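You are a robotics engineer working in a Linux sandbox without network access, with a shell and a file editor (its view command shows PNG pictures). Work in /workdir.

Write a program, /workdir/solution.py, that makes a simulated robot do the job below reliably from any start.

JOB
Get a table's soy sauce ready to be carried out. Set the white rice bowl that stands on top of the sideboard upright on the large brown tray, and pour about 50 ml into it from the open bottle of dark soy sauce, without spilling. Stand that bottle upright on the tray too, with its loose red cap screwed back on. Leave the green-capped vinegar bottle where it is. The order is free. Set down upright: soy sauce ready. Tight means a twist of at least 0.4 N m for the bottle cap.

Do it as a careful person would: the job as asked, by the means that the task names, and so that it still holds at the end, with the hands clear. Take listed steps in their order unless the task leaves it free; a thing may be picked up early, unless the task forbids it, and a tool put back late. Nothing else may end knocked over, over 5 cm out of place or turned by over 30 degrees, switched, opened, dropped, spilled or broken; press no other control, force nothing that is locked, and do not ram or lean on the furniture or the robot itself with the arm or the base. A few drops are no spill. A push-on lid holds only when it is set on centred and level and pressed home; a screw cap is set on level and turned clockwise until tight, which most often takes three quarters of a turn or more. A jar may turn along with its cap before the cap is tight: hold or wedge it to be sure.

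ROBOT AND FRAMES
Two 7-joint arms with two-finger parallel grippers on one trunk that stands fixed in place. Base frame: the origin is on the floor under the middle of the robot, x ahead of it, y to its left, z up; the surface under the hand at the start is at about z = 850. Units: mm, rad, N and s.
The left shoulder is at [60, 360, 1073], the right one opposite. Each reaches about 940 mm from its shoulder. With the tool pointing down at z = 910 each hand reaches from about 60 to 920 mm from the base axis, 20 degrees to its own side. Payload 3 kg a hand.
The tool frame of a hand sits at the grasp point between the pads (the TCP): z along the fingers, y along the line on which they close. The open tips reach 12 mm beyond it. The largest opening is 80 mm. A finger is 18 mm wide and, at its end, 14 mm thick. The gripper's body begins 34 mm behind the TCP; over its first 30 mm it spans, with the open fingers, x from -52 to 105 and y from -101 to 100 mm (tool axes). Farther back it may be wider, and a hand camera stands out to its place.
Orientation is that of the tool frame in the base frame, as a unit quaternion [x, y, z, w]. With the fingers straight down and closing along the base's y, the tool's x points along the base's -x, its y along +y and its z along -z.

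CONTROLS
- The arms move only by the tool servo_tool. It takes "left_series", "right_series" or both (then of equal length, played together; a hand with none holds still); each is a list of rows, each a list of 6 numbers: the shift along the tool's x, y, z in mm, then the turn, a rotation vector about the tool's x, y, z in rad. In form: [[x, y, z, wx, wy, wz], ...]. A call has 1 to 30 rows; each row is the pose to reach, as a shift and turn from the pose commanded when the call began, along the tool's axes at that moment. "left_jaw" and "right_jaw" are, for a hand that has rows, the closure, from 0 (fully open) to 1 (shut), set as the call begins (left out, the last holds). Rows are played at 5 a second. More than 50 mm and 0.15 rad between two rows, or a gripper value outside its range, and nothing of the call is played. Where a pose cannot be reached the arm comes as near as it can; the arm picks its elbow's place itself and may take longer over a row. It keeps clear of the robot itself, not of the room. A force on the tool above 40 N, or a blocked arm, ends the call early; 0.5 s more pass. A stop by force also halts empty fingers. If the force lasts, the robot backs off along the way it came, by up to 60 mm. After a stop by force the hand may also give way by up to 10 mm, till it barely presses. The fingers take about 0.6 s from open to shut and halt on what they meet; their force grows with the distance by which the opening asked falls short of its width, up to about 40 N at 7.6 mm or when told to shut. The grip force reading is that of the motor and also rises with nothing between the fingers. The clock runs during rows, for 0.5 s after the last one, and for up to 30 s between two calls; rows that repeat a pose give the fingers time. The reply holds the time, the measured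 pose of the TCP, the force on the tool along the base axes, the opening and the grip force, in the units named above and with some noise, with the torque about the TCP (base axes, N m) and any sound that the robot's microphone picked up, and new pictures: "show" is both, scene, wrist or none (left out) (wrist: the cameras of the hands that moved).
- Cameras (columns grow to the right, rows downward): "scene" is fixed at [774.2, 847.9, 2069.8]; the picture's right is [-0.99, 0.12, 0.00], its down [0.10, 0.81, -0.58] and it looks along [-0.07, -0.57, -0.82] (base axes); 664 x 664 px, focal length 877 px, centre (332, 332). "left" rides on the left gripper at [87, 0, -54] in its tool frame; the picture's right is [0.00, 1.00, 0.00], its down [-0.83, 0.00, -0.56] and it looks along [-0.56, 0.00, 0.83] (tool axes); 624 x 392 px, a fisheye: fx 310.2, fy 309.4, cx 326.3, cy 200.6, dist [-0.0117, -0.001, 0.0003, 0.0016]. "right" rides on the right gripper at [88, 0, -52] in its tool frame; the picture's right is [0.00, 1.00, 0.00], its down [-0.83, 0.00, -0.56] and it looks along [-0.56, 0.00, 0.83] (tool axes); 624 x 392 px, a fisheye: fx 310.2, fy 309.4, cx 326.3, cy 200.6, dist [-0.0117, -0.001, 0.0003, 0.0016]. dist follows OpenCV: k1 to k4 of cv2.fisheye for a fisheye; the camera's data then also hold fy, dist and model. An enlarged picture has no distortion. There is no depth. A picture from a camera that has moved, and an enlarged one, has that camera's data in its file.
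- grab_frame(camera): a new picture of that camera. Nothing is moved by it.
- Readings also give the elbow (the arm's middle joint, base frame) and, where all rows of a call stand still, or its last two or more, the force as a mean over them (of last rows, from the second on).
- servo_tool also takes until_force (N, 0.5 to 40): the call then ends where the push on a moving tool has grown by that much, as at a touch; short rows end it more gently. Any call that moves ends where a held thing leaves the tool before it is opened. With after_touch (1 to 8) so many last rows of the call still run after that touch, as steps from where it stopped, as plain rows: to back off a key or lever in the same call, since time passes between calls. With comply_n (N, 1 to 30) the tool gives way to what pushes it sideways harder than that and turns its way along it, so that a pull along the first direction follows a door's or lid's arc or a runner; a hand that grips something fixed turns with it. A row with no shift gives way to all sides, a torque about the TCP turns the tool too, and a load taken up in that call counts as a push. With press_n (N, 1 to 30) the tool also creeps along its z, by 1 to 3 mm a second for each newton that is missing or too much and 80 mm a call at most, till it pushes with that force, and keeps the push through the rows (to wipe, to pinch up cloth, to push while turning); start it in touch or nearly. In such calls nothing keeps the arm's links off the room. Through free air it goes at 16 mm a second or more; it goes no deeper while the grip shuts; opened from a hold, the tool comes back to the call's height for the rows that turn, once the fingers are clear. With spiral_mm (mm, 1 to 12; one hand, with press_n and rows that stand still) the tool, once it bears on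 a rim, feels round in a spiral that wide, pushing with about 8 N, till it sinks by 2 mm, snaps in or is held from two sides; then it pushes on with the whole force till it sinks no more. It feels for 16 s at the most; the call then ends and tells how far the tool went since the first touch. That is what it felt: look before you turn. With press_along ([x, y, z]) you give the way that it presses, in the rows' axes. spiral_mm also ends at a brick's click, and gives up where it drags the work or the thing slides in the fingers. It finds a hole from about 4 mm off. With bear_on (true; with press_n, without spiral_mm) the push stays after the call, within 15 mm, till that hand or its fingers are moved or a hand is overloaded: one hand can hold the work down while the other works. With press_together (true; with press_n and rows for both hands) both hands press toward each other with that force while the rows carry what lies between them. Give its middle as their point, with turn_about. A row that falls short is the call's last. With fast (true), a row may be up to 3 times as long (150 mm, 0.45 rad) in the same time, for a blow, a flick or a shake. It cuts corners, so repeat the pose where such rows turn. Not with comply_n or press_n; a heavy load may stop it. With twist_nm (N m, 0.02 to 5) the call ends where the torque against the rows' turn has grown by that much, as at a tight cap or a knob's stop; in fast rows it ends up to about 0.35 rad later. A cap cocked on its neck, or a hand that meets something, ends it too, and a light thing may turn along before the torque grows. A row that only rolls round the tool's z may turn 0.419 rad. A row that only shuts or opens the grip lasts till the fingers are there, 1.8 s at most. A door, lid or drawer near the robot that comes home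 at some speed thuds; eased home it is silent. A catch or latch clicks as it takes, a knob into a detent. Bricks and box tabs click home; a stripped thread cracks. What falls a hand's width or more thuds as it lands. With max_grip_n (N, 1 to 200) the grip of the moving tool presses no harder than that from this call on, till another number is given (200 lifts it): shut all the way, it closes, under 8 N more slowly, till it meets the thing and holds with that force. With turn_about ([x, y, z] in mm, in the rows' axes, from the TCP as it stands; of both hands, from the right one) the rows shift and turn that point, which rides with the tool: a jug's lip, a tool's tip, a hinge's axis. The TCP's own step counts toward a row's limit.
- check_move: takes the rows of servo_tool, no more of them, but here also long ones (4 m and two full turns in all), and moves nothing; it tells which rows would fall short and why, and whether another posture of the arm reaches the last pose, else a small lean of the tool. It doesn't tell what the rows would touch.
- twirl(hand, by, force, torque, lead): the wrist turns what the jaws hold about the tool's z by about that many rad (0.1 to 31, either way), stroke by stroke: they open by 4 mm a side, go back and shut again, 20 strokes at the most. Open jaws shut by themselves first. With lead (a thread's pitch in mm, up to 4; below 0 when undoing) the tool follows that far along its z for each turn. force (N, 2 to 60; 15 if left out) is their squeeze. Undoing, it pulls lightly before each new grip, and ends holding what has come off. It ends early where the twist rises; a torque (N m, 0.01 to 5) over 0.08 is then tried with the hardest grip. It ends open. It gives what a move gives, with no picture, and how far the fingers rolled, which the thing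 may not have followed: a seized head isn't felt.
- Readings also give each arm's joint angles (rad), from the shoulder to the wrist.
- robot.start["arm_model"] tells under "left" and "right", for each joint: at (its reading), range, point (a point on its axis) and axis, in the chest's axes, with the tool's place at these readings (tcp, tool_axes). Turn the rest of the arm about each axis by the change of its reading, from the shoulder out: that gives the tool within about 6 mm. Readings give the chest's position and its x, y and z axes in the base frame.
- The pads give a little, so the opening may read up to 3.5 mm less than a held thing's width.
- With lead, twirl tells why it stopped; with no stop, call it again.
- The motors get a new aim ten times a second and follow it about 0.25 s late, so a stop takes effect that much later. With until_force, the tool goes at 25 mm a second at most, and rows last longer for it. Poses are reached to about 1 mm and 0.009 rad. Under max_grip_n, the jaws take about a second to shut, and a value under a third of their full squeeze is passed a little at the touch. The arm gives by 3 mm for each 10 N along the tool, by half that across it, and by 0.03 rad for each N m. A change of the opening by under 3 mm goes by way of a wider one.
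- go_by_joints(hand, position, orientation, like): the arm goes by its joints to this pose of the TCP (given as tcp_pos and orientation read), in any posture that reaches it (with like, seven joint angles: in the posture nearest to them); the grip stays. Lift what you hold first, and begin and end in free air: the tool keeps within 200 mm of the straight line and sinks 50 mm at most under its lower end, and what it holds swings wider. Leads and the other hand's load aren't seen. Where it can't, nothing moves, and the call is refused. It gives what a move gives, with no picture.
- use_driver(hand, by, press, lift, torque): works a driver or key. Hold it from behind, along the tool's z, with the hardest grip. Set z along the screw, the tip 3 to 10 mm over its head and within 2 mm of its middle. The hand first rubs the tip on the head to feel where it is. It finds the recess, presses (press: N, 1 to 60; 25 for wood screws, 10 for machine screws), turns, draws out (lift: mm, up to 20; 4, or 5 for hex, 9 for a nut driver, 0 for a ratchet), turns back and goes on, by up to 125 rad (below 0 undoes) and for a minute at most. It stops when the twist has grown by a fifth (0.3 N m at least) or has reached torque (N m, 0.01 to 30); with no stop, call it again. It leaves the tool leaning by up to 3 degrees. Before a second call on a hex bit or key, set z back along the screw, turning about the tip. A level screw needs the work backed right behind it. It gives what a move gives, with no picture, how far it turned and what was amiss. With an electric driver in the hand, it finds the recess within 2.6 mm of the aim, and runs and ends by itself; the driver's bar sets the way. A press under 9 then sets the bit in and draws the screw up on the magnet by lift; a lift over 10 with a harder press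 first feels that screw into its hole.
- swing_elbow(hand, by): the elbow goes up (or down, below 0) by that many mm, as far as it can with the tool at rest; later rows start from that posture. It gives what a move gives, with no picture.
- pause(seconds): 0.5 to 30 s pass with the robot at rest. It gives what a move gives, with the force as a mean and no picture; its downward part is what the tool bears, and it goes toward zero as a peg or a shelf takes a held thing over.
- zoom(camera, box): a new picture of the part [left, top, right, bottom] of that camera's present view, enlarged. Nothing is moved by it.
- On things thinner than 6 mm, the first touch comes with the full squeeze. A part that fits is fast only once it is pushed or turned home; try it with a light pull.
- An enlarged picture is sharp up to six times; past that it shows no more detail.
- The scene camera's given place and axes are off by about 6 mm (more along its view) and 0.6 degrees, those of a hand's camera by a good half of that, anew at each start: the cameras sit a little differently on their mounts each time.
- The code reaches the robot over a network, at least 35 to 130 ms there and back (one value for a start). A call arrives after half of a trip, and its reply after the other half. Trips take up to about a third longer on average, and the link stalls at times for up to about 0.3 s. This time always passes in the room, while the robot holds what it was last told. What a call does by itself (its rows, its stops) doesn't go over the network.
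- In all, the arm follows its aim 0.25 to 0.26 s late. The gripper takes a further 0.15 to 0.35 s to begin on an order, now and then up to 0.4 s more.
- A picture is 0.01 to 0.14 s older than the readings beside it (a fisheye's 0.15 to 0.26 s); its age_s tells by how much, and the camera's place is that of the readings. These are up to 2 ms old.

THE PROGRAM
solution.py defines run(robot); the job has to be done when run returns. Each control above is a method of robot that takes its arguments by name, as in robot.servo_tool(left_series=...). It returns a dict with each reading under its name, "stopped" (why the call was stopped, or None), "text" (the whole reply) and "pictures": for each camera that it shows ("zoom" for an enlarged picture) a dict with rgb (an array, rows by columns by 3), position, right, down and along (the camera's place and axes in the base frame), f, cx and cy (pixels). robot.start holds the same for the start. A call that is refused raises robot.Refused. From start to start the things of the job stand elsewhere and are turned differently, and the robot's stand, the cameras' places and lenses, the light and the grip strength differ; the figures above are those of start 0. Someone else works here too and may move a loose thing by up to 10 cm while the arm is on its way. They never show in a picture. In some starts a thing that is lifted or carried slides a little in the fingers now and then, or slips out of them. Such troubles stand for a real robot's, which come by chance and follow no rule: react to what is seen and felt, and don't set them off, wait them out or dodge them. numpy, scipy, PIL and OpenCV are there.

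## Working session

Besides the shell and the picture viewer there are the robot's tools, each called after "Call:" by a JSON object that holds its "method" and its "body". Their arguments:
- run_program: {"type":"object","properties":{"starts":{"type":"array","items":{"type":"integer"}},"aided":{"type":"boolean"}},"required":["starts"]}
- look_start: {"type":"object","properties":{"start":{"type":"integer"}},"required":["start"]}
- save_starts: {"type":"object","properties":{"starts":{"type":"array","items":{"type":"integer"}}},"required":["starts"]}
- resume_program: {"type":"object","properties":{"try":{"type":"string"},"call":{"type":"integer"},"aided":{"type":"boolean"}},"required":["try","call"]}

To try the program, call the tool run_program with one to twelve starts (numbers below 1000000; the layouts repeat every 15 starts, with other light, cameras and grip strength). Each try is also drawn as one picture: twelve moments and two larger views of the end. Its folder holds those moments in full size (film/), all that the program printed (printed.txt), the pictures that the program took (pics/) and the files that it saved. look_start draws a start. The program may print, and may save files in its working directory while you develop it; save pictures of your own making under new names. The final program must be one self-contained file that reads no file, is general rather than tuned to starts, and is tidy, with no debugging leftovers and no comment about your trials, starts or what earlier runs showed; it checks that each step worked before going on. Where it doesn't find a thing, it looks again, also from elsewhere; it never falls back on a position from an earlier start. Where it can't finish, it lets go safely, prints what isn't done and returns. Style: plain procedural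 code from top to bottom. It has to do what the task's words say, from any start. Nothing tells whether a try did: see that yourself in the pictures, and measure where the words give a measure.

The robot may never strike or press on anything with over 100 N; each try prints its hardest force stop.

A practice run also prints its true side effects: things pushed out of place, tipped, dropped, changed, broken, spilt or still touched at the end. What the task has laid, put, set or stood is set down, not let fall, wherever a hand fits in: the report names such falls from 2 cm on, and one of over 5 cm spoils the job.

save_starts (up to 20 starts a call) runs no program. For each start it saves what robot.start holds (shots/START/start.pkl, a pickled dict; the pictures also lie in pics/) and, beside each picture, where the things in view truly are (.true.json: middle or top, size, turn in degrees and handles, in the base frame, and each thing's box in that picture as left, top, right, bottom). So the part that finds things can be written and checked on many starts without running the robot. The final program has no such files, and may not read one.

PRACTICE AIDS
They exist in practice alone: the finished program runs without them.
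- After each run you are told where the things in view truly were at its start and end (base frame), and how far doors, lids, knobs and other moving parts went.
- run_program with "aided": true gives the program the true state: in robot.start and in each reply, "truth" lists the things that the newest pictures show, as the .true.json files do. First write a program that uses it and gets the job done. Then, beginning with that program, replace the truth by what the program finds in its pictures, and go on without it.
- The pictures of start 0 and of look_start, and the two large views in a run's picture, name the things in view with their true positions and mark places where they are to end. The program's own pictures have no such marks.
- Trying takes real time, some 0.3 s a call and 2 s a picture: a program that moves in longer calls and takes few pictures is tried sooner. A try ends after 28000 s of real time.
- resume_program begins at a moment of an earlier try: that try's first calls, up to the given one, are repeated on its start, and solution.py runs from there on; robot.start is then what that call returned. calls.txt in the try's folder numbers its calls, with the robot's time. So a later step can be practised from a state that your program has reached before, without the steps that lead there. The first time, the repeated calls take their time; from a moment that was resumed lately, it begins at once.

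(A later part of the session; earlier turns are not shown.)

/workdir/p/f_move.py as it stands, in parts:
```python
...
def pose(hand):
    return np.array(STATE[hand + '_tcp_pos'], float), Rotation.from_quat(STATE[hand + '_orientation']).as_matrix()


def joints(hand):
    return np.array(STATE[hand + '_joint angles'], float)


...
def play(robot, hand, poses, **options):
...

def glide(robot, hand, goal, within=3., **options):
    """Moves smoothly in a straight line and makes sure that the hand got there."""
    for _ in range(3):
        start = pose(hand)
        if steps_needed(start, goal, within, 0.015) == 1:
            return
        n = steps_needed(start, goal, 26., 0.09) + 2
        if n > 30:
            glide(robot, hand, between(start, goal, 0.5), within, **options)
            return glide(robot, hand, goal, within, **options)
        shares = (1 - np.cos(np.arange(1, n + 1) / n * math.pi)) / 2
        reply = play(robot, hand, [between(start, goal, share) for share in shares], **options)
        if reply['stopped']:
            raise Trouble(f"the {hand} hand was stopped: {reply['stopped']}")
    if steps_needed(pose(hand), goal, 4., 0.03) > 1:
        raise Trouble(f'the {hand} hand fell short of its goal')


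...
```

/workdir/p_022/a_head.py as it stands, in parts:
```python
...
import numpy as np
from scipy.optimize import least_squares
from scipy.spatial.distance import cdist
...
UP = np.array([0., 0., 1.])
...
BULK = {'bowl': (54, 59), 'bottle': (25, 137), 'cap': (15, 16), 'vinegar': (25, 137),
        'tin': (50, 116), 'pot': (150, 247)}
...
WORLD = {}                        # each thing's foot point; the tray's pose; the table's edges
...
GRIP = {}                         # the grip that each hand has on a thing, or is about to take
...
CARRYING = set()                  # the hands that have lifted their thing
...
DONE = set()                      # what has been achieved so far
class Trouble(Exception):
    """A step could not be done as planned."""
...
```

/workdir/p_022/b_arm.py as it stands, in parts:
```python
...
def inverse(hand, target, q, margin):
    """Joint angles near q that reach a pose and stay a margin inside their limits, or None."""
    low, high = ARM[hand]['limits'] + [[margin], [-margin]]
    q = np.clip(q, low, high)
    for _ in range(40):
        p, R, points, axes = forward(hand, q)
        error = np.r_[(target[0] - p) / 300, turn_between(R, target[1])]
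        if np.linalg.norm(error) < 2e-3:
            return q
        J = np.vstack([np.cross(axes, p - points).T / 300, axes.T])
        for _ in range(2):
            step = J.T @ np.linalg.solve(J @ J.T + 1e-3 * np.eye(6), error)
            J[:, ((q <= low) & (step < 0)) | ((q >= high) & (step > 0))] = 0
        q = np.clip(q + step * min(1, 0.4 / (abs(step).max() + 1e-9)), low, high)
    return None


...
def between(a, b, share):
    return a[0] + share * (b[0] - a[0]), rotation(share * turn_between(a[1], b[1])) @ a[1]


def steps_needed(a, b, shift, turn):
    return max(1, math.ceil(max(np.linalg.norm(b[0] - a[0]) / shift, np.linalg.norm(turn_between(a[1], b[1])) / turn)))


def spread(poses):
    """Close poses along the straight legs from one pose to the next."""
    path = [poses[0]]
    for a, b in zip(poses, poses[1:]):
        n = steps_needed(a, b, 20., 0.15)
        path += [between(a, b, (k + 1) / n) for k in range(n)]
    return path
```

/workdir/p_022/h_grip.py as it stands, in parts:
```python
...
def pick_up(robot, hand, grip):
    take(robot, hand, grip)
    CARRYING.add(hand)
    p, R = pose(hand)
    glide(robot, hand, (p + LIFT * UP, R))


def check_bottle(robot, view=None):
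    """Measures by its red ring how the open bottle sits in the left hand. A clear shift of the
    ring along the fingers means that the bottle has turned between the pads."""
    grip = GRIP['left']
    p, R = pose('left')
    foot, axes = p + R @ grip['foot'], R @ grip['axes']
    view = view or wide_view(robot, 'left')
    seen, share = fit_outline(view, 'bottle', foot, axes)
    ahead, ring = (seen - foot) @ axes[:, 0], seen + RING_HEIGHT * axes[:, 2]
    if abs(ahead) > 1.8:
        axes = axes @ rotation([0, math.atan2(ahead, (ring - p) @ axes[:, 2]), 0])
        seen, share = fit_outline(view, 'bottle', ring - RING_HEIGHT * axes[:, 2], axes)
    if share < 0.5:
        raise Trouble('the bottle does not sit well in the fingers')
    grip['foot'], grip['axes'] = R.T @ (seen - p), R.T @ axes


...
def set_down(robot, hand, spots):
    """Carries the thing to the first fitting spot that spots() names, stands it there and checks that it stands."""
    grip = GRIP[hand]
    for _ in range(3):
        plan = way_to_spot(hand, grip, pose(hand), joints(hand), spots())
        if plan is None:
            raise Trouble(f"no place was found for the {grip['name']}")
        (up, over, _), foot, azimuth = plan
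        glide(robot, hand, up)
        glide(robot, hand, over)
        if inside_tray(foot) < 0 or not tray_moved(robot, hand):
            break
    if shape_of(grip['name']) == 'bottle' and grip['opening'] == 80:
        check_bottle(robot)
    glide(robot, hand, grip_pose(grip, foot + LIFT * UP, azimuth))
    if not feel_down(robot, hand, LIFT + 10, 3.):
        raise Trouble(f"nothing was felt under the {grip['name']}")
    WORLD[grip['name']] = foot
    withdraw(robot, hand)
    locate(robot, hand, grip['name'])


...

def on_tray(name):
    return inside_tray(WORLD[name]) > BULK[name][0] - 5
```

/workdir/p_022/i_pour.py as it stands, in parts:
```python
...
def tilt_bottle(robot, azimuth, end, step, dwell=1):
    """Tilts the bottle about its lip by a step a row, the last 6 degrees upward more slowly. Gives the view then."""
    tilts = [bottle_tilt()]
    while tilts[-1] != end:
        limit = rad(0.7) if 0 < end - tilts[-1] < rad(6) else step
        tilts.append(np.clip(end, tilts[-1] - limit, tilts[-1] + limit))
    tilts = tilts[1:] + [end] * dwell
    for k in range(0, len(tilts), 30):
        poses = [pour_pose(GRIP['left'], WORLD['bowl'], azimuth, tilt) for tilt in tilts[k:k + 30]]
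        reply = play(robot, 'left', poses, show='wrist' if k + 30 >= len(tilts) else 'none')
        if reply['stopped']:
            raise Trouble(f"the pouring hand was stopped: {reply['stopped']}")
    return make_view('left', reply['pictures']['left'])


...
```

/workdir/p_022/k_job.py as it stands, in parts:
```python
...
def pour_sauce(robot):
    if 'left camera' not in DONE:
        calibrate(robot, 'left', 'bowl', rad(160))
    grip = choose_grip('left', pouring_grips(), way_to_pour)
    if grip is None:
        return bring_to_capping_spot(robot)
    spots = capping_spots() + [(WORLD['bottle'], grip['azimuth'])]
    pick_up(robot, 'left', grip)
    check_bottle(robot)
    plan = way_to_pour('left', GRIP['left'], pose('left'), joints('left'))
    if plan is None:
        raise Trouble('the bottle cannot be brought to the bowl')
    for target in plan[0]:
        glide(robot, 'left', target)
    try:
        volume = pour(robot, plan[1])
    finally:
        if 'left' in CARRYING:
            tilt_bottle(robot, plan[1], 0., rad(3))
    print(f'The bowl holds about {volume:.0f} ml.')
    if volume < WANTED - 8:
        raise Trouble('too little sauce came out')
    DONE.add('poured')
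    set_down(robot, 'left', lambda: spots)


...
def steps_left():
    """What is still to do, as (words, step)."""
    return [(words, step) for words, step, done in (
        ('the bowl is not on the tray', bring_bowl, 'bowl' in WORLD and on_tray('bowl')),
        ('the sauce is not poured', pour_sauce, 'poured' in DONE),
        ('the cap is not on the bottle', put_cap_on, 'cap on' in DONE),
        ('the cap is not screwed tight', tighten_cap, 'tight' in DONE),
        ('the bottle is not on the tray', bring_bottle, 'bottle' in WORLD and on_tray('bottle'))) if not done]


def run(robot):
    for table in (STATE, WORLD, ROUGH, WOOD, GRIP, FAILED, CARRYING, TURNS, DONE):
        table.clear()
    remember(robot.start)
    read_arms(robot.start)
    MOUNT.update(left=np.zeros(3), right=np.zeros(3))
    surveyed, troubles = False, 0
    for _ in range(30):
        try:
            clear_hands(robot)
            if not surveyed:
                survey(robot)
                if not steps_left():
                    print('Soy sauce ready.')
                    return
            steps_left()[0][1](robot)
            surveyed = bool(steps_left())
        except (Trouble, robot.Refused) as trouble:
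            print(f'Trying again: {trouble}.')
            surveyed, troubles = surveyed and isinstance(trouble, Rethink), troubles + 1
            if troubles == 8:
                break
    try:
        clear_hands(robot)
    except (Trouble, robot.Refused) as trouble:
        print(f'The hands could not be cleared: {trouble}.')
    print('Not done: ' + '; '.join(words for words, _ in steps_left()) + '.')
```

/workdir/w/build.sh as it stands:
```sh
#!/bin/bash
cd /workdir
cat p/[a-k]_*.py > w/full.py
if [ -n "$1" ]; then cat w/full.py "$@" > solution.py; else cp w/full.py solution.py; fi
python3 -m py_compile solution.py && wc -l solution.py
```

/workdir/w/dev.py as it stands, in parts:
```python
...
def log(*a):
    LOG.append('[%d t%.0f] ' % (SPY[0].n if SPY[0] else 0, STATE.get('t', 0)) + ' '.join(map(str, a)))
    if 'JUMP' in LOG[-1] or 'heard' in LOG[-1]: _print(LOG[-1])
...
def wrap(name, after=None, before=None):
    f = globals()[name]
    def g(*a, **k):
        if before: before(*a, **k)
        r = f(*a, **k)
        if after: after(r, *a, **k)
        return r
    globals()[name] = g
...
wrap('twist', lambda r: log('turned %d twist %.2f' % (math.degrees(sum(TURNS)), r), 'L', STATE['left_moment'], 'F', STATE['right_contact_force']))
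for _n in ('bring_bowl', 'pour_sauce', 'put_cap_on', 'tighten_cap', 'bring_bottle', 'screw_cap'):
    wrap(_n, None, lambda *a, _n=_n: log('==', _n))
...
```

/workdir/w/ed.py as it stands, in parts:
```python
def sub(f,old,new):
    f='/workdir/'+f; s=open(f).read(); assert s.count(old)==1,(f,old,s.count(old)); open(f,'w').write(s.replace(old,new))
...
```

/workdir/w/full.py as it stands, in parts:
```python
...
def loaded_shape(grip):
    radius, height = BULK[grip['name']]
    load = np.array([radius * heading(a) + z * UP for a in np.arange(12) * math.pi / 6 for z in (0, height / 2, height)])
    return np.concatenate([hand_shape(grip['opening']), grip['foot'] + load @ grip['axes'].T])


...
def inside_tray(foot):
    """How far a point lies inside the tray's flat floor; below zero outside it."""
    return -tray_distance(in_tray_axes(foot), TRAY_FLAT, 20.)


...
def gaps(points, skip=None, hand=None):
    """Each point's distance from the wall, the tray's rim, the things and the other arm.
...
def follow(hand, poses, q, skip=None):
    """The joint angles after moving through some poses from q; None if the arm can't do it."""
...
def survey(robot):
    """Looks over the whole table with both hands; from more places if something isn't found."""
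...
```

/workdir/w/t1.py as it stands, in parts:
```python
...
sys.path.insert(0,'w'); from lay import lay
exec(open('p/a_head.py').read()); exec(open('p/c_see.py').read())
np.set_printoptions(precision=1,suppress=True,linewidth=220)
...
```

```bash
cd /workdir && for s in 107 114 105; do echo "== $s"; cat runs/022_start$s/printed.txt; awk '{printf "%s:%s:%s ", $1,$2,substr($4,1,5)} END {print ""}' runs/022_start$s/calls.txt | fold -w 220; ls runs/022_start$s/film; done
```

```text
== 107
Trying again: no place was found for the bowl.
Trying again: the bottle slipped out of the left hand.
Trying again: the bottle slipped out of the left hand.
Trying again: the bottle is not standing where it was.
Trying again: the bottle is not standing where it was.
Trying again: the bottle is not standing where it was.
Trying again: the bottle is not standing where it was.
Trying again: the bottle is not standing where it was.
Not done: the sauce is not poured; the cap is not on the bottle; the cap is not screwed tight; the bottle is not on the tray.
1:2.5:go_by 2:4.0:go_by 3:4.8:servo 4:7.0:go_by 5:7.0:grab_ 6:9.8:go_by 7:9.9:grab_ 8:12.2:go_by 9:13.0:servo 10:14.4:go_by 11:14.5:grab_ 12:16.6:go_by 13:16.7:grab_ 14:18.9:go_by 15:26.9:go_by 16:28.3:servo 17:29.5:serv
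o 18:29.6:grab_ 19:29.8:zoom 20:31.7:servo 21:31.8:grab_ 22:34.3:servo 23:35.5:servo 24:36.7:servo 25:42.4:servo 26:47.6:servo 27:48.8:servo 28:50.4:servo 29:50.5:grab_ 30:52.4:servo 31:54.6:servo 32:58.0:go_by 33:59.2:s
ervo 34:60.6:go_by 35:60.7:grab_ 36:63.4:go_by 37:63.5:grab_ 38:66.4:go_by 39:67.2:servo 40:68.8:go_by 41:68.9:grab_ 42:70.8:go_by 43:70.9:grab_ 44:73.0:go_by 45:81.0:go_by 46:82.4:servo 47:83.6:servo 48:83.7:grab_ 49:83
.9:zoom 50:85.8:servo 51:85.9:grab_ 52:88.3:servo 53:89.5:servo 54:90.7:servo 55:91.9:servo 56:94.6:servo 57:100.4:servo 58:101.6:servo 59:101.7:grab_ 60:104.2:servo 61:109.6:servo 62:110.8:servo 63:112.2:servo 64:112.3:
grab_ 65:114.2:servo 66:115.7:servo 67:118.4:go_by 68:121.8:go_by 69:123.2:servo 70:123.3:grab_ 71:123.5:zoom 72:128.9:servo 73:129.0:grab_ 74:129.2:zoom 75:132.4:servo 76:132.5:grab_ 77:132.7:zoom 78:136.1:servo 79:139.
2:go_by 80:140.4:servo 81:141.7:servo 82:141.8:grab_ 83:142.0:zoom 84:144.1:servo 85:144.2:grab_ 86:144.4:zoom 87:147.2:servo 88:148.4:servo 89:149.7:servo 90:151.6:servo 91:153.9:servo 92:154.0:grab_ 93:156.0:servo 94:1
59.1:servo 95:160.5:servo 96:162.8:servo 97:164.1:servo 98:165.3:servo 99:168.0:go_by 100:168.8:servo 101:170.3:go_by 102:170.4:grab_ 103:172.5:go_by 104:172.6:grab_ 105:174.8:go_by 106:175.6:servo 107:177.1:go_by 108:17
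7.2:grab_ 109:179.2:go_by 110:179.3:grab_ 111:181.3:go_by 112:190.7:go_by 113:192.1:servo 114:192.9:servo 115:193.0:grab_ 116:193.2:zoom 117:195.3:servo 118:195.4:grab_ 119:195.7:zoom 120:198.6:servo 121:200.3:servo 122:
201.5:servo 123:201.6:grab_ 124:203.3:servo 125:205.6:servo 126:207.0:servo 127:208.6:servo 128:209.8:servo 129:211.3:servo 130:213.9:go_by 131:214.7:servo 132:216.2:go_by 133:216.3:grab_ 134:219.0:go_by 135:219.1:grab_ 
136:222.0:go_by 137:222.8:servo 138:224.4:go_by 139:224.5:grab_ 140:226.5:go_by 141:226.6:grab_ 142:228.7:go_by 143:238.2:go_by 144:239.7:servo 145:240.5:servo 146:240.6:grab_ 147:240.8:zoom 148:241.0:zoom 149:241.2:zoom
 150:241.3:zoom 151:242.8:servo 152:245.6:go_by 153:246.4:servo 154:248.6:go_by 155:248.7:grab_ 156:251.3:go_by 157:251.4:grab_ 158:253.8:go_by 159:254.6:servo 160:256.1:go_by 161:256.2:grab_ 162:258.2:go_by 163:258.3:gr
ab_ 164:260.4:go_by 165:269.9:go_by 166:271.3:servo 167:272.1:servo 168:272.2:grab_ 169:272.5:zoom 170:272.6:zoom 171:272.8:zoom 172:273.0:zoom 173:275.2:servo 174:277.8:go_by 175:278.6:servo 176:280.1:go_by 177:280.2:gr
ab_ 178:282.9:go_by 179:283.0:grab_ 180:285.9:go_by 181:286.7:servo 182:288.8:go_by 183:288.9:grab_ 184:291.7:go_by 185:291.8:grab_ 186:293.8:go_by 187:304.2:go_by 188:305.6:servo 189:306.4:servo 190:306.5:grab_ 191:306.
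7:zoom 192:306.9:zoom 193:307.1:zoom 194:307.2:zoom 195:308.8:servo 196:312.6:go_by 197:313.4:servo 198:315.6:go_by 199:315.7:grab_ 200:318.3:go_by 201:318.4:grab_ 202:320.6:go_by 203:321.4:servo 204:323.5:go_by 205:323.
6:grab_ 206:326.4:go_by 207:326.5:grab_ 208:329.3:go_by 209:339.4:go_by 210:340.8:servo 211:341.6:servo 212:341.7:grab_ 213:341.9:zoom 214:342.1:zoom 215:342.3:zoom 216:342.5:zoom 217:344.0:servo 218:346.9:go_by 219:347.
7:servo 220:349.9:go_by 221:350.0:grab_ 222:351.9:go_by 223:352.0:grab_ 224:354.9:go_by 225:355.7:servo 226:357.1:go_by 227:357.2:grab_ 228:359.9:go_by 229:360.1:grab_ 230:362.3:go_by 231:370.7:go_by 232:372.1:servo 233:
372.9:servo 234:373.0:grab_ 235:373.3:zoom 236:373.5:zoom 237:373.7:zoom 238:373.9:zoom 239:375.4:servo 240:378.1:go_by 
00_0s.png
01_19s.png
02_48s.png
03_66s.png
04_88s.png
05_116s.png
06_141s.png
07_177s.png
08_214s.png
09_254s.png
10_321s.png
11_378s.png
== 114
Trying again: the bowl has to be gripped another way.
Trying again: the bowl has to be gripped another way.
Trying again: the bowl has to be gripped another way.
The bowl holds about 51 ml.
Trying again: the bottle slipped out of the left hand.
Soy sauce ready.
1:2.5:go_by 2:4.4:go_by 3:5.2:servo 4:6.6:go_by 5:6.8:grab_ 6:9.5:go_by 7:9.7:grab_ 8:12.6:go_by 9:13.4:servo 10:15.7:go_by 11:15.8:grab_ 12:18.6:go_by 13:18.7:grab_ 14:21.7:go_by 15:30.7:go_by 16:32.5:servo 17:34.0:serv
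o 18:34.1:grab_ 19:34.3:zoom 20:36.2:servo 21:36.4:grab_ 22:38.3:servo 23:40.3:servo 24:43.5:go_by 25:44.4:servo 26:46.5:go_by 27:46.7:grab_ 28:49.4:go_by 29:49.5:grab_ 30:51.7:go_by 31:53.0:servo 32:55.2:go_by 33:55.4:g
rab_ 34:58.2:go_by 35:58.3:grab_ 36:61.2:go_by 37:70.6:go_by 38:72.5:servo 39:73.7:servo 40:73.8:grab_ 41:74.0:zoom 42:75.9:servo 43:76.1:grab_ 44:78.0:servo 45:80.1:servo 46:83.4:go_by 47:84.2:servo 48:85.7:go_by 49:85.
9:grab_ 50:87.9:go_by 51:88.0:grab_ 52:90.2:go_by 53:91.5:servo 54:93.0:go_by 55:93.2:grab_ 56:95.2:go_by 57:95.3:grab_ 58:97.6:go_by 59:105.7:go_by 60:107.6:servo 61:109.0:servo 62:109.2:grab_ 63:109.4:zoom 64:111.5:ser
vo 65:111.6:grab_ 66:113.5:servo 67:115.4:servo 68:118.2:go_by 69:119.0:servo 70:120.6:go_by 71:120.7:grab_ 72:122.7:go_by 73:122.8:grab_ 74:125.1:go_by 75:126.5:servo 76:128.0:go_by 77:128.1:grab_ 78:130.1:go_by 79:130.
2:grab_ 80:132.4:go_by 81:141.0:go_by 82:142.8:servo 83:144.1:servo 84:144.2:grab_ 85:144.4:zoom 86:146.3:servo 87:146.4:grab_ 88:148.8:servo 89:150.1:servo 90:151.3:servo 91:153.4:servo 92:156.1:servo 93:158.2:servo 94:
160.7:servo 95:161.9:servo 96:163.4:servo 97:163.5:grab_ 98:165.2:servo 99:166.7:servo 100:169.4:go_by 101:176.3:go_by 102:177.7:servo 103:179.0:servo 104:179.1:grab_ 105:179.4:zoom 106:181.2:servo 107:181.4:grab_ 108:18
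3.7:servo 109:185.0:servo 110:186.2:servo 111:187.5:servo 112:188.8:servo 113:191.8:servo 114:196.0:servo 115:196.2:grab_ 116:198.7:servo 117:204.1:servo 118:205.4:servo 119:206.8:servo 120:207.0:grab_ 121:208.9:servo 12
2:210.4:servo 123:212.9:go_by 124:215.5:go_by 125:217.0:servo 126:217.1:grab_ 127:217.3:zoom 128:222.8:servo 129:223.0:grab_ 130:223.2:zoom 131:226.5:servo 132:226.6:grab_ 133:227.0:zoom 134:231.8:servo 135:235.7:go_by 1
36:237.1:servo 137:238.4:servo 138:238.5:grab_ 139:238.9:zoom 140:241.0:servo 141:241.1:grab_ 142:241.4:zoom 143:244.4:servo 144:246.2:servo 145:247.4:servo 146:247.5:grab_ 147:249.4:servo 148:253.0:servo 149:254.5:servo
 150:260.1:servo 151:263.6:servo 152:265.9:servo 153:268.3:servo 154:270.6:servo 155:272.7:servo 156:275.0:servo 157:278.5:servo 158:279.6:servo 159:280.7:servo 160:283.2:servo 161:288.3:servo 162:291.8:servo 163:292.9:s
ervo 164:294.0:servo 165:296.7:servo 166:302.0:servo 167:305.5:servo 168:306.6:servo 169:307.7:servo 170:313.8:servo 171:315.2:servo 172:319.9:servo 173:320.0:grab_ 174:321.9:servo 175:327.5:servo 176:328.7:servo 177:330
.4:servo 178:330.5:grab_ 179:330.8:zoom 180:332.9:servo 181:334.4:servo 182:338.3:go_by 183:340.6:go_by 184:342.0:servo 185:342.2:grab_ 186:342.4:zoom 187:347.9:servo 188:348.1:grab_ 189:348.3:zoom 190:351.6:servo 191:35
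1.9:grab_ 192:352.2:zoom 193:354.2:servo 194:356.9:go_by 195:358.5:servo 196:359.8:servo 197:360.0:grab_ 198:360.2:zoom 199:362.3:servo 200:362.4:grab_ 201:362.6:zoom 202:364.7:servo 203:366.5:servo 204:367.8:servo 205:3
69.8:servo 206:374.5:servo 207:376.3:servo 208:381.8:servo 209:383.0:servo 210:384.5:servo 211:384.7:grab_ 212:384.9:zoom 213:387.0:servo 214:388.9:servo 215:392.2:go_by 216:395.2:go_by 217:396.8:servo 218:397.7:servo 21
9:397.8:grab_ 220:398.0:zoom 221:400.1:servo 222:400.3:grab_ 223:400.5:zoom 224:402.6:servo 225:404.4:servo 226:405.6:servo 227:407.9:servo 228:414.6:servo 229:414.7:grab_ 230:415.0:zoom 231:415.2:grab_ 232:415.4:zoom 23
3:416.7:servo 234:419.7:servo 235:420.9:servo 236:424.0:servo 237:425.2:servo 238:428.3:servo 239:429.5:servo 240:434.6:servo 241:435.9:servo 242:437.3:servo 243:437.5:grab_ 244:437.7:zoom 245:439.2:servo 246:441.9:go_by
 247:446.1:go_by 248:447.4:servo 249:448.2:servo 250:448.4:grab_ 251:448.6:zoom 252:450.9:servo 253:451.0:grab_ 254:451.2:zoom 255:454.1:servo 256:455.4:servo 257:456.6:servo 258:458.6:servo 259:462.1:go_by 260:463.6:ser
vo 261:463.7:grab_ 262:464.0:zoom 263:465.3:servo 264:466.3:servo 265:469.0:servo 266:470.2:servo 267:471.5:servo 268:473.9:servo 269:475.2:servo 270:477.8:servo 271:479.1:servo 272:481.5:servo 273:483.1:servo 274:485.7:
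servo 275:487.2:servo 276:489.7:servo 277:491.2:servo 278:493.9:servo 279:495.1:servo 280:497.6:servo 281:498.8:servo 282:501.5:servo 283:502.7:servo 284:504.2:servo 285:505.8:servo 286:508.4:servo 287:509.8:servo 288:51
0.9:servo 289:511.9:servo 290:513.0:servo 291:514.0:servo 292:515.1:servo 293:516.1:servo 294:517.4:servo 295:518.8:servo 296:520.3:servo 297:523.5:go_by 298:524.7:servo 299:526.4:servo 300:528.6:servo 301:529.9:servo 30
2:534.0:go_by 303:537.4:go_by 304:539.0:servo 305:540.3:servo 306:540.4:grab_ 307:540.6:zoom 308:541.9:servo 309:542.0:grab_ 310:542.3:zoom 311:544.4:servo 312:546.5:servo 313:547.7:servo 314:549.0:servo 315:552.2:servo 
316:553.7:servo 317:555.1:servo 318:556.5:servo 319:559.1:go_by 320:560.5:servo 321:562.0:go_by 322:562.1:grab_ 323:564.3:go_by 324:564.4:grab_ 325:566.8:go_by 326:568.1:servo 327:569.6:go_by 328:569.8:grab_ 329:571.8:go
_by 330:571.9:grab_ 331:574.0:go_by 332:580.4:go_by 333:581.8:servo 334:583.1:servo 335:583.2:grab_ 336:583.4:zoom 337:584.8:servo 338:584.9:grab_ 339:585.2:zoom 340:587.3:servo 341:588.5:servo 342:589.8:servo 343:591.5:
servo 344:592.8:servo 345:594.1:servo 346:596.6:servo 347:596.7:grab_ 348:598.3:servo 349:603.7:servo 350:604.9:servo 351:606.4:servo 352:606.5:grab_ 353:606.7:zoom 354:608.5:servo 355:611.1:go_by 356:612.3:servo 357:613
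.8:go_by 358:613.9:grab_ 359:616.1:go_by 360:616.3:grab_ 361:618.7:go_by 362:619.5:servo 363:621.1:go_by 364:621.3:grab_ 365:623.3:go_by 366:623.4:grab_ 367:626.3:go_by 
00_0s.png
01_31s.png
02_55s.png
03_95s.png
04_125s.png
05_158s.png
06_196s.png
07_249s.png
08_314s.png
09_430s.png
10_534s.png
11_626s.png
== 105
The bowl holds about 53 ml.
Trying again: the bottle slipped out of the left hand.
Trying again: the left hand fell short of its goal.
Soy sauce ready.
1:1.9:go_by 2:3.9:go_by 3:4.7:servo 4:6.7:go_by 5:6.8:grab_ 6:8.8:go_by 7:8.9:grab_ 8:11.7:go_by 9:12.5:servo 10:13.8:go_by 11:13.9:grab_ 12:16.0:go_by 13:16.1:grab_ 14:18.1:go_by 15:27.3:go_by 16:29.4:servo 17:30.7:serv
o 18:30.8:grab_ 19:30.9:zoom 20:32.7:servo 21:32.7:grab_ 22:35.0:servo 23:36.1:servo 24:37.3:servo 25:38.4:servo 26:40.2:servo 27:45.1:servo 28:45.1:grab_ 29:46.6:servo 30:51.9:servo 31:53.2:servo 32:54.5:servo 33:54.6:g
rab_ 34:56.4:servo 35:57.8:servo 36:60.4:go_by 37:63.0:go_by 38:64.3:servo 39:64.4:grab_ 40:64.5:zoom 41:69.9:servo 42:69.9:grab_ 43:70.0:zoom 44:73.2:servo 45:73.3:grab_ 46:73.4:zoom 47:80.6:servo 48:83.3:go_by 49:84.4:
servo 50:85.6:servo 51:85.6:grab_ 52:85.8:zoom 53:85.9:zoom 54:86.0:zoom 55:87.2:servo 56:89.1:servo 57:89.2:grab_ 58:89.3:zoom 59:92.1:servo 60:93.8:servo 61:94.9:servo 62:95.0:grab_ 63:96.7:servo 64:100.4:servo 65:101.
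6:servo 66:107.1:servo 67:110.2:servo 68:112.3:servo 69:114.5:servo 70:116.7:servo 71:118.9:servo 72:121.1:servo 73:123.5:servo 74:127.0:servo 75:127.9:servo 76:129.0:servo 77:131.8:servo 78:136.4:servo 79:139.8:servo 80
:140.7:servo 81:141.8:servo 82:144.0:servo 83:148.6:servo 84:152.0:servo 85:152.9:servo 86:153.9:servo 87:160.2:servo 88:161.4:servo 89:166.7:servo 90:166.8:grab_ 91:168.4:servo 92:173.9:servo 93:175.0:servo 94:176.6:ser
vo 95:176.6:grab_ 96:176.8:zoom 97:179.0:servo 98:180.2:servo 99:183.7:go_by 100:186.1:go_by 101:187.4:servo 102:187.5:grab_ 103:187.6:zoom 104:193.0:servo 105:193.1:grab_ 106:193.3:zoom 107:196.4:servo 108:196.5:grab_ 1
09:196.7:zoom 110:198.6:servo 111:201.7:go_by 112:203.3:servo 113:204.6:servo 114:204.7:grab_ 115:204.8:zoom 116:206.0:servo 117:208.2:servo 118:208.3:grab_ 119:208.4:zoom 120:210.4:servo 121:212.0:servo 122:213.1:servo 
123:214.6:servo 124:219.1:servo 125:220.5:servo 126:225.3:servo 127:226.6:servo 128:227.9:servo 129:228.0:grab_ 130:228.1:zoom 131:230.1:servo 132:231.5:servo 133:234.9:go_by 134:237.9:go_by 135:239.7:servo 136:240.4:ser
vo 137:240.5:grab_ 138:240.6:zoom 139:242.6:servo 140:242.6:grab_ 141:242.8:zoom 142:244.8:servo 143:246.4:servo 144:247.6:servo 145:249.8:servo 146:252.7:servo 147:252.7:grab_ 148:252.9:zoom 149:253.0:grab_ 150:253.1:zo
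om 151:254.3:servo 152:255.4:servo 153:256.6:servo 154:257.7:servo 155:263.3:servo 156:264.4:servo 157:265.8:servo 158:265.8:grab_ 159:265.9:zoom 160:267.4:servo 161:269.9:go_by 162:273.4:go_by 163:274.5:servo 164:275.2:
servo 165:275.4:grab_ 166:275.5:zoom 167:277.8:servo 168:277.8:grab_ 169:277.9:zoom 170:280.7:servo 171:282.5:servo 172:285.8:go_by 173:287.5:servo 174:287.6:grab_ 175:287.7:zoom 176:288.9:servo 177:289.8:servo 178:292.4
:servo 179:293.3:servo 180:295.6:servo 181:296.8:servo 182:299.3:servo 183:300.5:servo 184:302.8:servo 185:304.0:servo 186:306.5:servo 187:307.6:servo 188:310.1:servo 189:311.2:servo 190:313.8:servo 191:314.9:servo 192:3
17.2:servo 193:318.7:servo 194:321.2:servo 195:322.4:servo 196:323.8:servo 197:324.9:servo 198:327.5:servo 199:328.6:servo 200:329.6:servo 201:330.5:servo 202:331.5:servo 203:332.4:servo 204:333.4:servo 205:334.5:servo 2
06:335.9:servo 207:337.2:servo 208:340.2:go_by 209:341.3:servo 210:342.9:servo 211:345.0:servo 212:346.2:servo 213:349.7:go_by 214:353.7:go_by 215:355.3:servo 216:356.4:servo 217:356.5:grab_ 218:356.6:zoom 219:357.9:serv
o 220:358.0:grab_ 221:358.1:zoom 222:360.1:servo 223:361.7:servo 224:363.8:servo 225:365.2:servo 226:366.3:servo 227:367.3:servo 228:368.6:servo 229:370.0:servo 230:373.6:go_by 231:374.7:servo 232:376.2:go_by 233:376.2:g
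rab_ 234:378.3:go_by 235:378.3:grab_ 236:380.4:go_by 237:381.6:servo 238:383.1:go_by 239:383.1:grab_ 240:385.2:go_by 241:385.2:grab_ 242:387.2:go_by 243:395.5:go_by 244:397.0:servo 245:398.0:servo 246:398.0:grab_ 247:398
.1:zoom 248:399.3:servo 249:399.4:grab_ 250:399.5:zoom 251:401.5:servo 252:402.6:servo 253:403.7:servo 254:404.9:servo 255:409.3:servo 256:409.4:grab_ 257:410.8:servo 258:416.1:servo 259:417.2:servo 260:418.6:servo 261:4
18.6:grab_ 262:418.8:zoom 263:420.2:servo 264:422.8:go_by 265:423.9:servo 266:425.2:go_by 267:425.3:grab_ 268:427.3:go_by 269:427.3:grab_ 270:429.4:go_by 271:430.2:servo 272:432.3:go_by 273:432.3:grab_ 274:435.0:go_by 27
5:435.0:grab_ 276:437.0:go_by 
00_0s.png
01_27s.png
02_45s.png
03_70s.png
04_100s.png
05_128s.png
06_152s.png
07_196s.png
08_248s.png
09_310s.png
10_364s.png
11_437s.png
```

```bash
cd /workdir && cat w/ed.py && wc -l w/mock.py w/m6.py && cat w/mock.py && cat w/m6.py && cat w/rep.sh && nproc
```

```text
def sub(f,old,new):
    f='/workdir/'+f; s=open(f).read(); assert s.count(old)==1,(f,old,s.count(old)); open(f,'w').write(s.replace(old,new))
def cut(f,a,b,new):
    f='/workdir/'+f; s=open(f).read(); i=s.index(a); j=s.index(b,i) if b else len(s); open(f,'w').write(s[:i]+new+s[j:])
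  80 w/mock.py
  27 w/m6.py
 107 total
"""Kinematic mock: checks planning and flow without the simulator."""
import pickle,sys,time,copy
sys.path.insert(0,'w'); from lay import lay
exec(open('w/full.py').read())
np.set_printoptions(precision=0,suppress=True,linewidth=220)
VERB='-v' in sys.argv
class Robot:
    class Refused(Exception): pass
    def __init__(s,start,T):
        read_arms(start); s.T=T; s.q={h:np.array(start[h+'_joint angles']) for h in HANDS}; s.w={h:80. for h in HANDS}; s.t=0; s.held={}; s.start=dict(start); s.start.update(s.reply()); s.minroom=99; s.turn=0; s.qm=9; s.calls=0
    def reply(s,stopped=None):
        r=dict(t=s.t,stopped=stopped,left_moment=[0,0,-max(0,(getattr(s,'turn',0)-5.7)*2.3)],right_moment=[0,0,max(0,(getattr(s,'turn',0)-5.7)*2.3)],pictures={'left':None})
        for h in HANDS:
            p,R=forward(h,s.q[h])[:2]; r.update({h+'_tcp_pos':p,h+'_orientation':Rotation.from_matrix(R).as_quat(),h+'_joint angles':s.q[h],h+'_width':s.w[h]})
        return r
    def servo_tool(s,left_series=None,right_series=None,left_jaw=None,right_jaw=None,until_force=None,twist_nm=None,show=None):
        s.calls+=1
        h='left' if left_series else 'right'; rows=np.array(left_series or right_series); jaw=left_jaw if h=='left' else right_jaw
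        d=np.diff(np.r_[np.zeros((1,6)),rows],axis=0)
        assert len(rows)<=30 and np.linalg.norm(d[:,:3],axis=1).max()<=50 and np.linalg.norm(d[:,3:],axis=1).max()<=0.15+(0.26 if abs(d[:,:5]).max()<1e-3 else 0),(len(rows),d)
        if jaw is not None:
            s.w[h]=80*(1-jaw); s.held.pop(h,None)
            if jaw==1:
                g=GRIP[h]; s.w[h]=g['width']; s.held[h]=g
        p0,R0=forward(h,s.q[h])[:2]; s.t+=0.5
        for row,dd in zip(rows,d):
            s.t+=0.2; tg=(p0+R0@row[:3],R0@rotation(row[3:])); q=inverse(h,tg,s.q[h],0.01)
            if q is None: print('   UNREACHED',h,tg[0]); continue
            s.q[h]=q; s.qm=min(s.qm,(q-ARM[h]['limits'][0]).min(),(ARM[h]['limits'][1]-q).min())
            if h in CARRYING:
                g=s.held[h]; f=tg[0]+tg[1]@g['foot']; s.T[g['name']]=f
                floor=on_floor(f)[2]
                if g['name']=='cap' and np.linalg.norm((f-s.T['bottle'])[:2])<3: floor=TABLE+SEATED-16
                if until_force and f[2]<=floor: return s.reply('touch')
            if h=='right' and h in s.held and 'cap on' in DONE:
                s.turn+=dd[5]
                if twist_nm and s.turn>5.8: return s.reply('twist')
        return s.reply()
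    def go_by_joints(s,hand,position,orientation,like):
        s.calls+=1; s.q[hand]=np.array(like); s.t+=3; return s.reply()
def trial(T,start):
    R=Robot(start,T); G=globals(); log=[]
    G['wide_view']=lambda robot,hand:None
    def rt(views):
        WORLD.clear(); WORLD.update({k:v for k,v in T.items() if not(k=='cap' and 'cap on' in DONE)})
        for k in BULK:
            if k in WORLD: WORLD[k]=on_floor(WORLD[k])
        return []
    def loc(robot,hand,name):
        WORLD[name]=on_floor(T[name]); return WORLD[name],dict(axes=pose(hand)[1].T)
    G.update(read_table=rt,locate=loc,tray_moved=lambda *a:False,check_bottle=lambda *a:True,check_cap=lambda *a:True,make_view=lambda *a:None)
    vol=[0]
    def rb(robot,view,az):
        tilt=math.degrees(math.acos((pose('left')[1]@GRIP['left']['axes'])[2,2])); vol[0]=max(vol[0],(tilt-83)*6); return vol[0]
    G['read_bowl']=rb
    def tk(robot,hand,grip):
        at=grip_pose(grip,WORLD[grip['name']])
        log.append('%s %s@%d,%d az%d p%d r%d'%(hand[0].upper(),grip['name'],*WORLD[grip['name']][:2],math.degrees(grip['azimuth']),round(math.degrees(math.atan2(-at[1][2,2],at[1][:,2]@heading(grip['azimuth'])))),room(hand,way_out(grip,at),hand_shape(grip['opening']),grip['name'])))
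        return take0(robot,hand,grip)
    G['take']=tk
    out=[]; G['print']=lambda *a:out.append(' '.join(map(str,a)))
    t0=time.time(); run(R); del G['print']
    return log,out,R,time.time()-t0
take0=take
def layout(s):
    o=lay(s); g=lambda n:np.r_[list(o[n].values())[0]['centre'][:2],850.]
    pot=g('electric cooking pot'); t=list(o['canteen tray'].values())[0]
    return dict(edges=(np.array([1.,0]),pot[0]-271,pot[0]+229),tray=(np.array(t['centre'][:2]),rad(t['yaw'])),bowl=g('rice bowl'),cap=g('red cap'),vinegar=g('vinegar bottle'),tin=pot+[107,390,0],pot=pot,bottle=g('soy sauce bottle'))
if __name__=='__main__':
    for s in [int(a) for a in sys.argv[1:] if a.isdigit()]:
        start=pickle.load(open(f'shots/{s%15}/start.pkl','rb')); T=layout(s%15)
        if s>=15:
            rng=np.random.default_rng(s); WORLD.clear(); WORLD.update(T)
            for n in ('bowl','bottle','cap'):
                while 1:
                    a=rng.uniform(0,7); p=T[n]+rng.uniform(40,100)*heading(a)
                    if gaps(p[None],n)[0]>BULK[n][0]+15 and p[0]>T['edges'][1]+BULK[n][0] and inside_tray(p)<0: break
                T[n]=WORLD[n]=p
        log,out,R,dt=trial(T,start)
        print(s,'ok ' if out[-1]=='Soy sauce ready.' else 'BAD',' | '.join(log),'| end',T['bowl'][:2],T['bottle'][:2],'t%d calls %d cpu%d qm%.2f'%(R.t,R.calls,dt,R.qm),sorted(set(o for o in out if not o.startswith(('Soy','The bowl holds')))),flush=True)
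"""noisy mock"""
import sys
src=open('w/mock.py').read().split("if __name__")[0]
src=src.replace("            if k in WORLD: WORLD[k]=on_floor(WORLD[k])\n","""            if k in WORLD: WORLD[k]=ROUGH[k]=on_floor(WORLD[k]+np.r_[(BIAS[k]*(0.6 if 'right camera' in DONE else 1)+RNG.normal(0,1,2)),0])
        WORLD['tray']=(T['tray'][0]+BIAS['tray']+RNG.normal(0,1.5,2),T['tray'][1]+RNG.normal(0,0.01))
""")
src=src.replace("        WORLD[name]=on_floor(T[name]); return","""        WORLD[name]=on_floor(T[name]+np.r_[RNG.normal(0,0.3,2),0])
        if name == 'cap' and np.linalg.norm(WORLD[name] - ROUGH[name]) < 20:
            WORLD.update({other: ROUGH[other] + WORLD[name] - ROUGH[name] for other in WORLD.keys() & {'tin', 'vinegar'}})
        return""")
src=src.replace("    vol=[0]\n","    vol=[0]\n    def cal(robot,hand,name,az):\n        t=(WORLD[name]+HOVER*UP,frame(az-rad(55),rad(90))); fly(robot,hand,t,posture(hand,t))\n        for a in (55,0): glide(robot,hand,(t[0],frame(az+rad(a),rad(90))))\n        loc(robot,hand,name); DONE.add(hand+' camera')\n    G['calibrate']=cal\n")
src=src.replace("if until_force and f[2]<=floor: return s.reply('touch')","if until_force and f[2]<=floor:\n                    if floor<900: s.T[g['name']]=f+np.r_[RNG.normal(0,3,2),0]\n                    return s.reply('touch')")
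exec(src)
for s in [int(a) for a in sys.argv[1:] if a.isdigit()]:
    RNG=rng=np.random.default_rng(s)
    start=pickle.load(open(f'shots/{s%60}/start.pkl','rb')); T=layout(s%15)
    c=rng.normal(0,[5,3]); BIAS={k:c+rng.normal(0,1.5,2) for k in BULK}; BIAS['tray']=rng.normal(0,4,2); BIAS['pot']=BIAS['pot']+[-5,3]
    WORLD.clear(); WORLD.update(T)
    if rng.random()<0.6:
        while 1:
            p=T['bowl']+rng.uniform(45,100)*heading(rng.uniform(0,7))
            if gaps(p[None],'bowl')[0]>BULK['bowl'][0]+15 and p[0]>T['edges'][1]+BULK['bowl'][0] and inside_tray(p)<0: break
        T['bowl']=p
    try: log,out,R,dt=trial(T,start)
    except Exception as e:
        import traceback; globals().pop('print',None); print(s,'CRASH',traceback.format_exc()[-600:]); continue
    print(s,'ok ' if out[-1]=='Soy sauce ready.' else 'BAD',' | '.join(log),'| end',T['bowl'][:2],T['bottle'][:2],'t%d cpu%d'%(R.t,dt),[o[14:] for o in out if not o.startswith(('Soy','The bowl holds'))],flush=True)
cat w/m_a.txt w/m_b.txt | grep -c " ok "; cat w/m_a.txt w/m_b.txt | grep -v " ok " | cut -c1-700; cat w/m_a.txt w/m_b.txt | grep " ok " | grep -v '\[\]$' | sed 's/ ok .*cpu[0-9]*//' | awk '{printf "%s(L%d)", $1, $1%15; $1=""; print}' | sort -k2 | cut -c1-200
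2
```

```bash
cd /workdir && python3 - <<'E'
import sys; sys.path.insert(0,'w')
from ed import *
sub('p/b_arm.py','''def spread(poses):
    """Close poses along the straight legs from one pose to the next."""
    path = [poses[0]]
    for a, b in zip(poses, poses[1:]):
        n = steps_needed(a, b, 20., 0.15)''','''def spread(poses, turn=0.15):
    """Close poses along the straight legs from one pose to the next."""
    path = [poses[0]]
    for a, b in zip(poses, poses[1:]):
        n = steps_needed(a, b, 20., turn)''')
sub('p/a_head.py','from scipy.optimize','from scipy.ndimage import minimum_filter1d\nfrom scipy.optimize')
sub('p/h_grip.py','''def check_bottle(robot, view=None):''','''def carry(robot, hand, way):
    """Takes the gripped thing along a route: slowly, feeling for obstacles, and only as high
    as what lies under it demands, so that little harm is done should it slip."""
    name, shape = GRIP[hand]['name'], loaded_shape(GRIP[hand])
    start, (up, over, goal) = pose(hand), way
    line, sinks = spread([up, over]), np.arange(0, up[0][2] - min(start[0][2], goal[0][2]) + 2, 5.)
    clear = [[gaps(p - sink * UP + shape @ R.T, name, hand).min() > 18 for sink in sinks[1:]] + [False] for p, R in line]
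    low = [(p - sink * UP, R) for (p, R), sink in zip(line, minimum_filter1d(sinks[np.argmin(clear, axis=1)], 3))]
    if follow(hand, [start, *low, goal], joints(hand), name) is None:
        low = line
    path = spread([start, *low, goal], 0.09)[1:]
    for k in range(0, len(path), 30):
        play_through(robot, hand, path[k:k + 30], until_force=5.)
    glide(robot, hand, goal)


def check_bottle(robot, view=None):''')
sub('p/f_move.py','''def glide(robot''','''def play_through(robot, hand, poses, **options):
    """Plays poses that nothing should get in the way of."""
    reply = play(robot, hand, poses, **options)
    if reply['stopped']:
        raise Trouble(f"the {hand} hand was stopped: {reply['stopped']}")
    return reply


def glide(robot''')
sub('p/f_move.py','''        reply = play(robot, hand, [between(start, goal, share) for share in shares], **options)
        if reply['stopped']:
            raise Trouble(f"the {hand} hand was stopped: {reply['stopped']}")
''','''        play_through(robot, hand, [between(start, goal, share) for share in shares], **options)
''')
sub('p/i_pour.py','''        reply = play(robot, 'left', poses, show='wrist' if k + 30 >= len(tilts) else 'none')
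        if reply['stopped']:
            raise Trouble(f"the pouring hand was stopped: {reply['stopped']}")
''','''        reply = play_through(robot, 'left', poses, show='wrist' if k + 30 >= len(tilts) else 'none')
''')
sub('p/h_grip.py','''        (up, over, _), foot, azimuth = plan
        glide(robot, hand, up)
        glide(robot, hand, over)
''','''        way, foot, azimuth = plan
        carry(robot, hand, way)
''')
sub('p/h_grip.py','''    WORLD[grip['name']] = foot
    withdraw''','''    WORLD[grip['name']] = foot
    DONE.add(grip['name'] + ' set down')
    withdraw''')
sub('p/h_grip.py','''    CARRYING.add(hand)
''','''    CARRYING.add(hand)
    DONE.discard(grip['name'] + ' set down')
''')
sub('p/h_grip.py','''def on_tray(name):
    return inside_tray(WORLD[name]) > BULK[name][0] - 5''','''def set_on_tray(name):
    return name + ' set down' in DONE and name in WORLD and inside_tray(WORLD[name]) > BULK[name][0] - 5''')
sub('p/k_job.py',"'bowl' in WORLD and on_tray('bowl')","set_on_tray('bowl')")
sub('p/k_job.py',"'bottle' in WORLD and on_tray('bottle')","set_on_tray('bottle')")
sub('p/k_job.py','''    for target in plan[0]:
        glide(robot, 'left', target)
''','''    carry(robot, 'left', plan[0])
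''')
sub('p/k_job.py','''    for target in plan[0]:
        glide(robot, 'right', target)
''','''    carry(robot, 'right', plan[0])
''')
sub('p/k_job.py','''                survey(robot)
                if not''','''                survey(robot)
                surveyed = True
                if not''')
sub('p/k_job.py','range(30)','range(40)')
sub('p/k_job.py','troubles == 8','troubles == 12')
E
grep -n "on_tray" p/*.py; w/build.sh && OMP_NUM_THREADS=1 python3 w/mock.py 0 2 9 4 | cut -c1-400
```

```text
p/h_grip.py:255:def set_on_tray(name):
p/k_job.py:127:        ('the bowl is not on the tray', bring_bowl, set_on_tray('bowl')),
p/k_job.py:131:        ('the bottle is not on the tray', bring_bottle, set_on_tray('bottle'))) if not done]
1388 solution.py
0 ok  L bowl@599,-185 az180 p90 r110 | L bottle@774,-15 az-102 p12 r20 | R cap@835,-110 az205 p114 r22 | R cap@749,-179 az235 p90 r39 | L bottle@609,-239 az-80 p8 r53 | L bottle@609,-239 az190 p102 r72 | end [700. 300.] [690. 190.] t348 calls 169 cpu11 qm0.47 []
2 ok  L bowl@545,-153 az180 p90 r81 | L bottle@552,20 az-80 p12 r32 | R cap@778,-110 az205 p114 r22 | R cap@630,-209 az220 p90 r39 | L bottle@559,-19 az-80 p8 r17 | L bottle@559,-19 az220 p90 r192 | end [680. 400.] [660. 270.] t348 calls 169 cpu10 qm0.59 []
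9 ok  R bowl@776,-176 az105 p90 r26 | L bowl@589,-130 az165 p90 r66 | L bottle@689,-31 az-57 p19 r29 | R cap@794,-60 az205 p114 r14 | R cap@709,-149 az235 p90 r29 | L bottle@559,-179 az-80 p8 r29 | L bottle@559,-179 az220 p90 r68 | end [670. 270.] [640. 160.] t374 calls 182 cpu15 qm0.24 []
4 ok  L bowl@627,-227 az180 p90 r88 | L bottle@820,-19 az-72 p12 r34 | R cap@733,-110 az115 p90 r40 | L bottle@609,-19 az-50 p8 r28 | L bottle@609,-19 az220 p90 r165 | end [680. 370.] [680. 250.] t324 calls 155 cpu6 qm0.20 []
```

```bash
cd /workdir && python3 - <<'E'
import sys; sys.path.insert(0,'w')
from ed import *
sub('w/dev.py',"for _n in ('bring_bowl'","""def _carry(robot, hand, way): log('carry plan', GRIP[hand]['name'], [w[0] for w in way])
wrap('carry', None, _carry)
for _n in ('bring_bowl'""")
E
w/build.sh w/dev.py
```

```text
1487 solution.py
```

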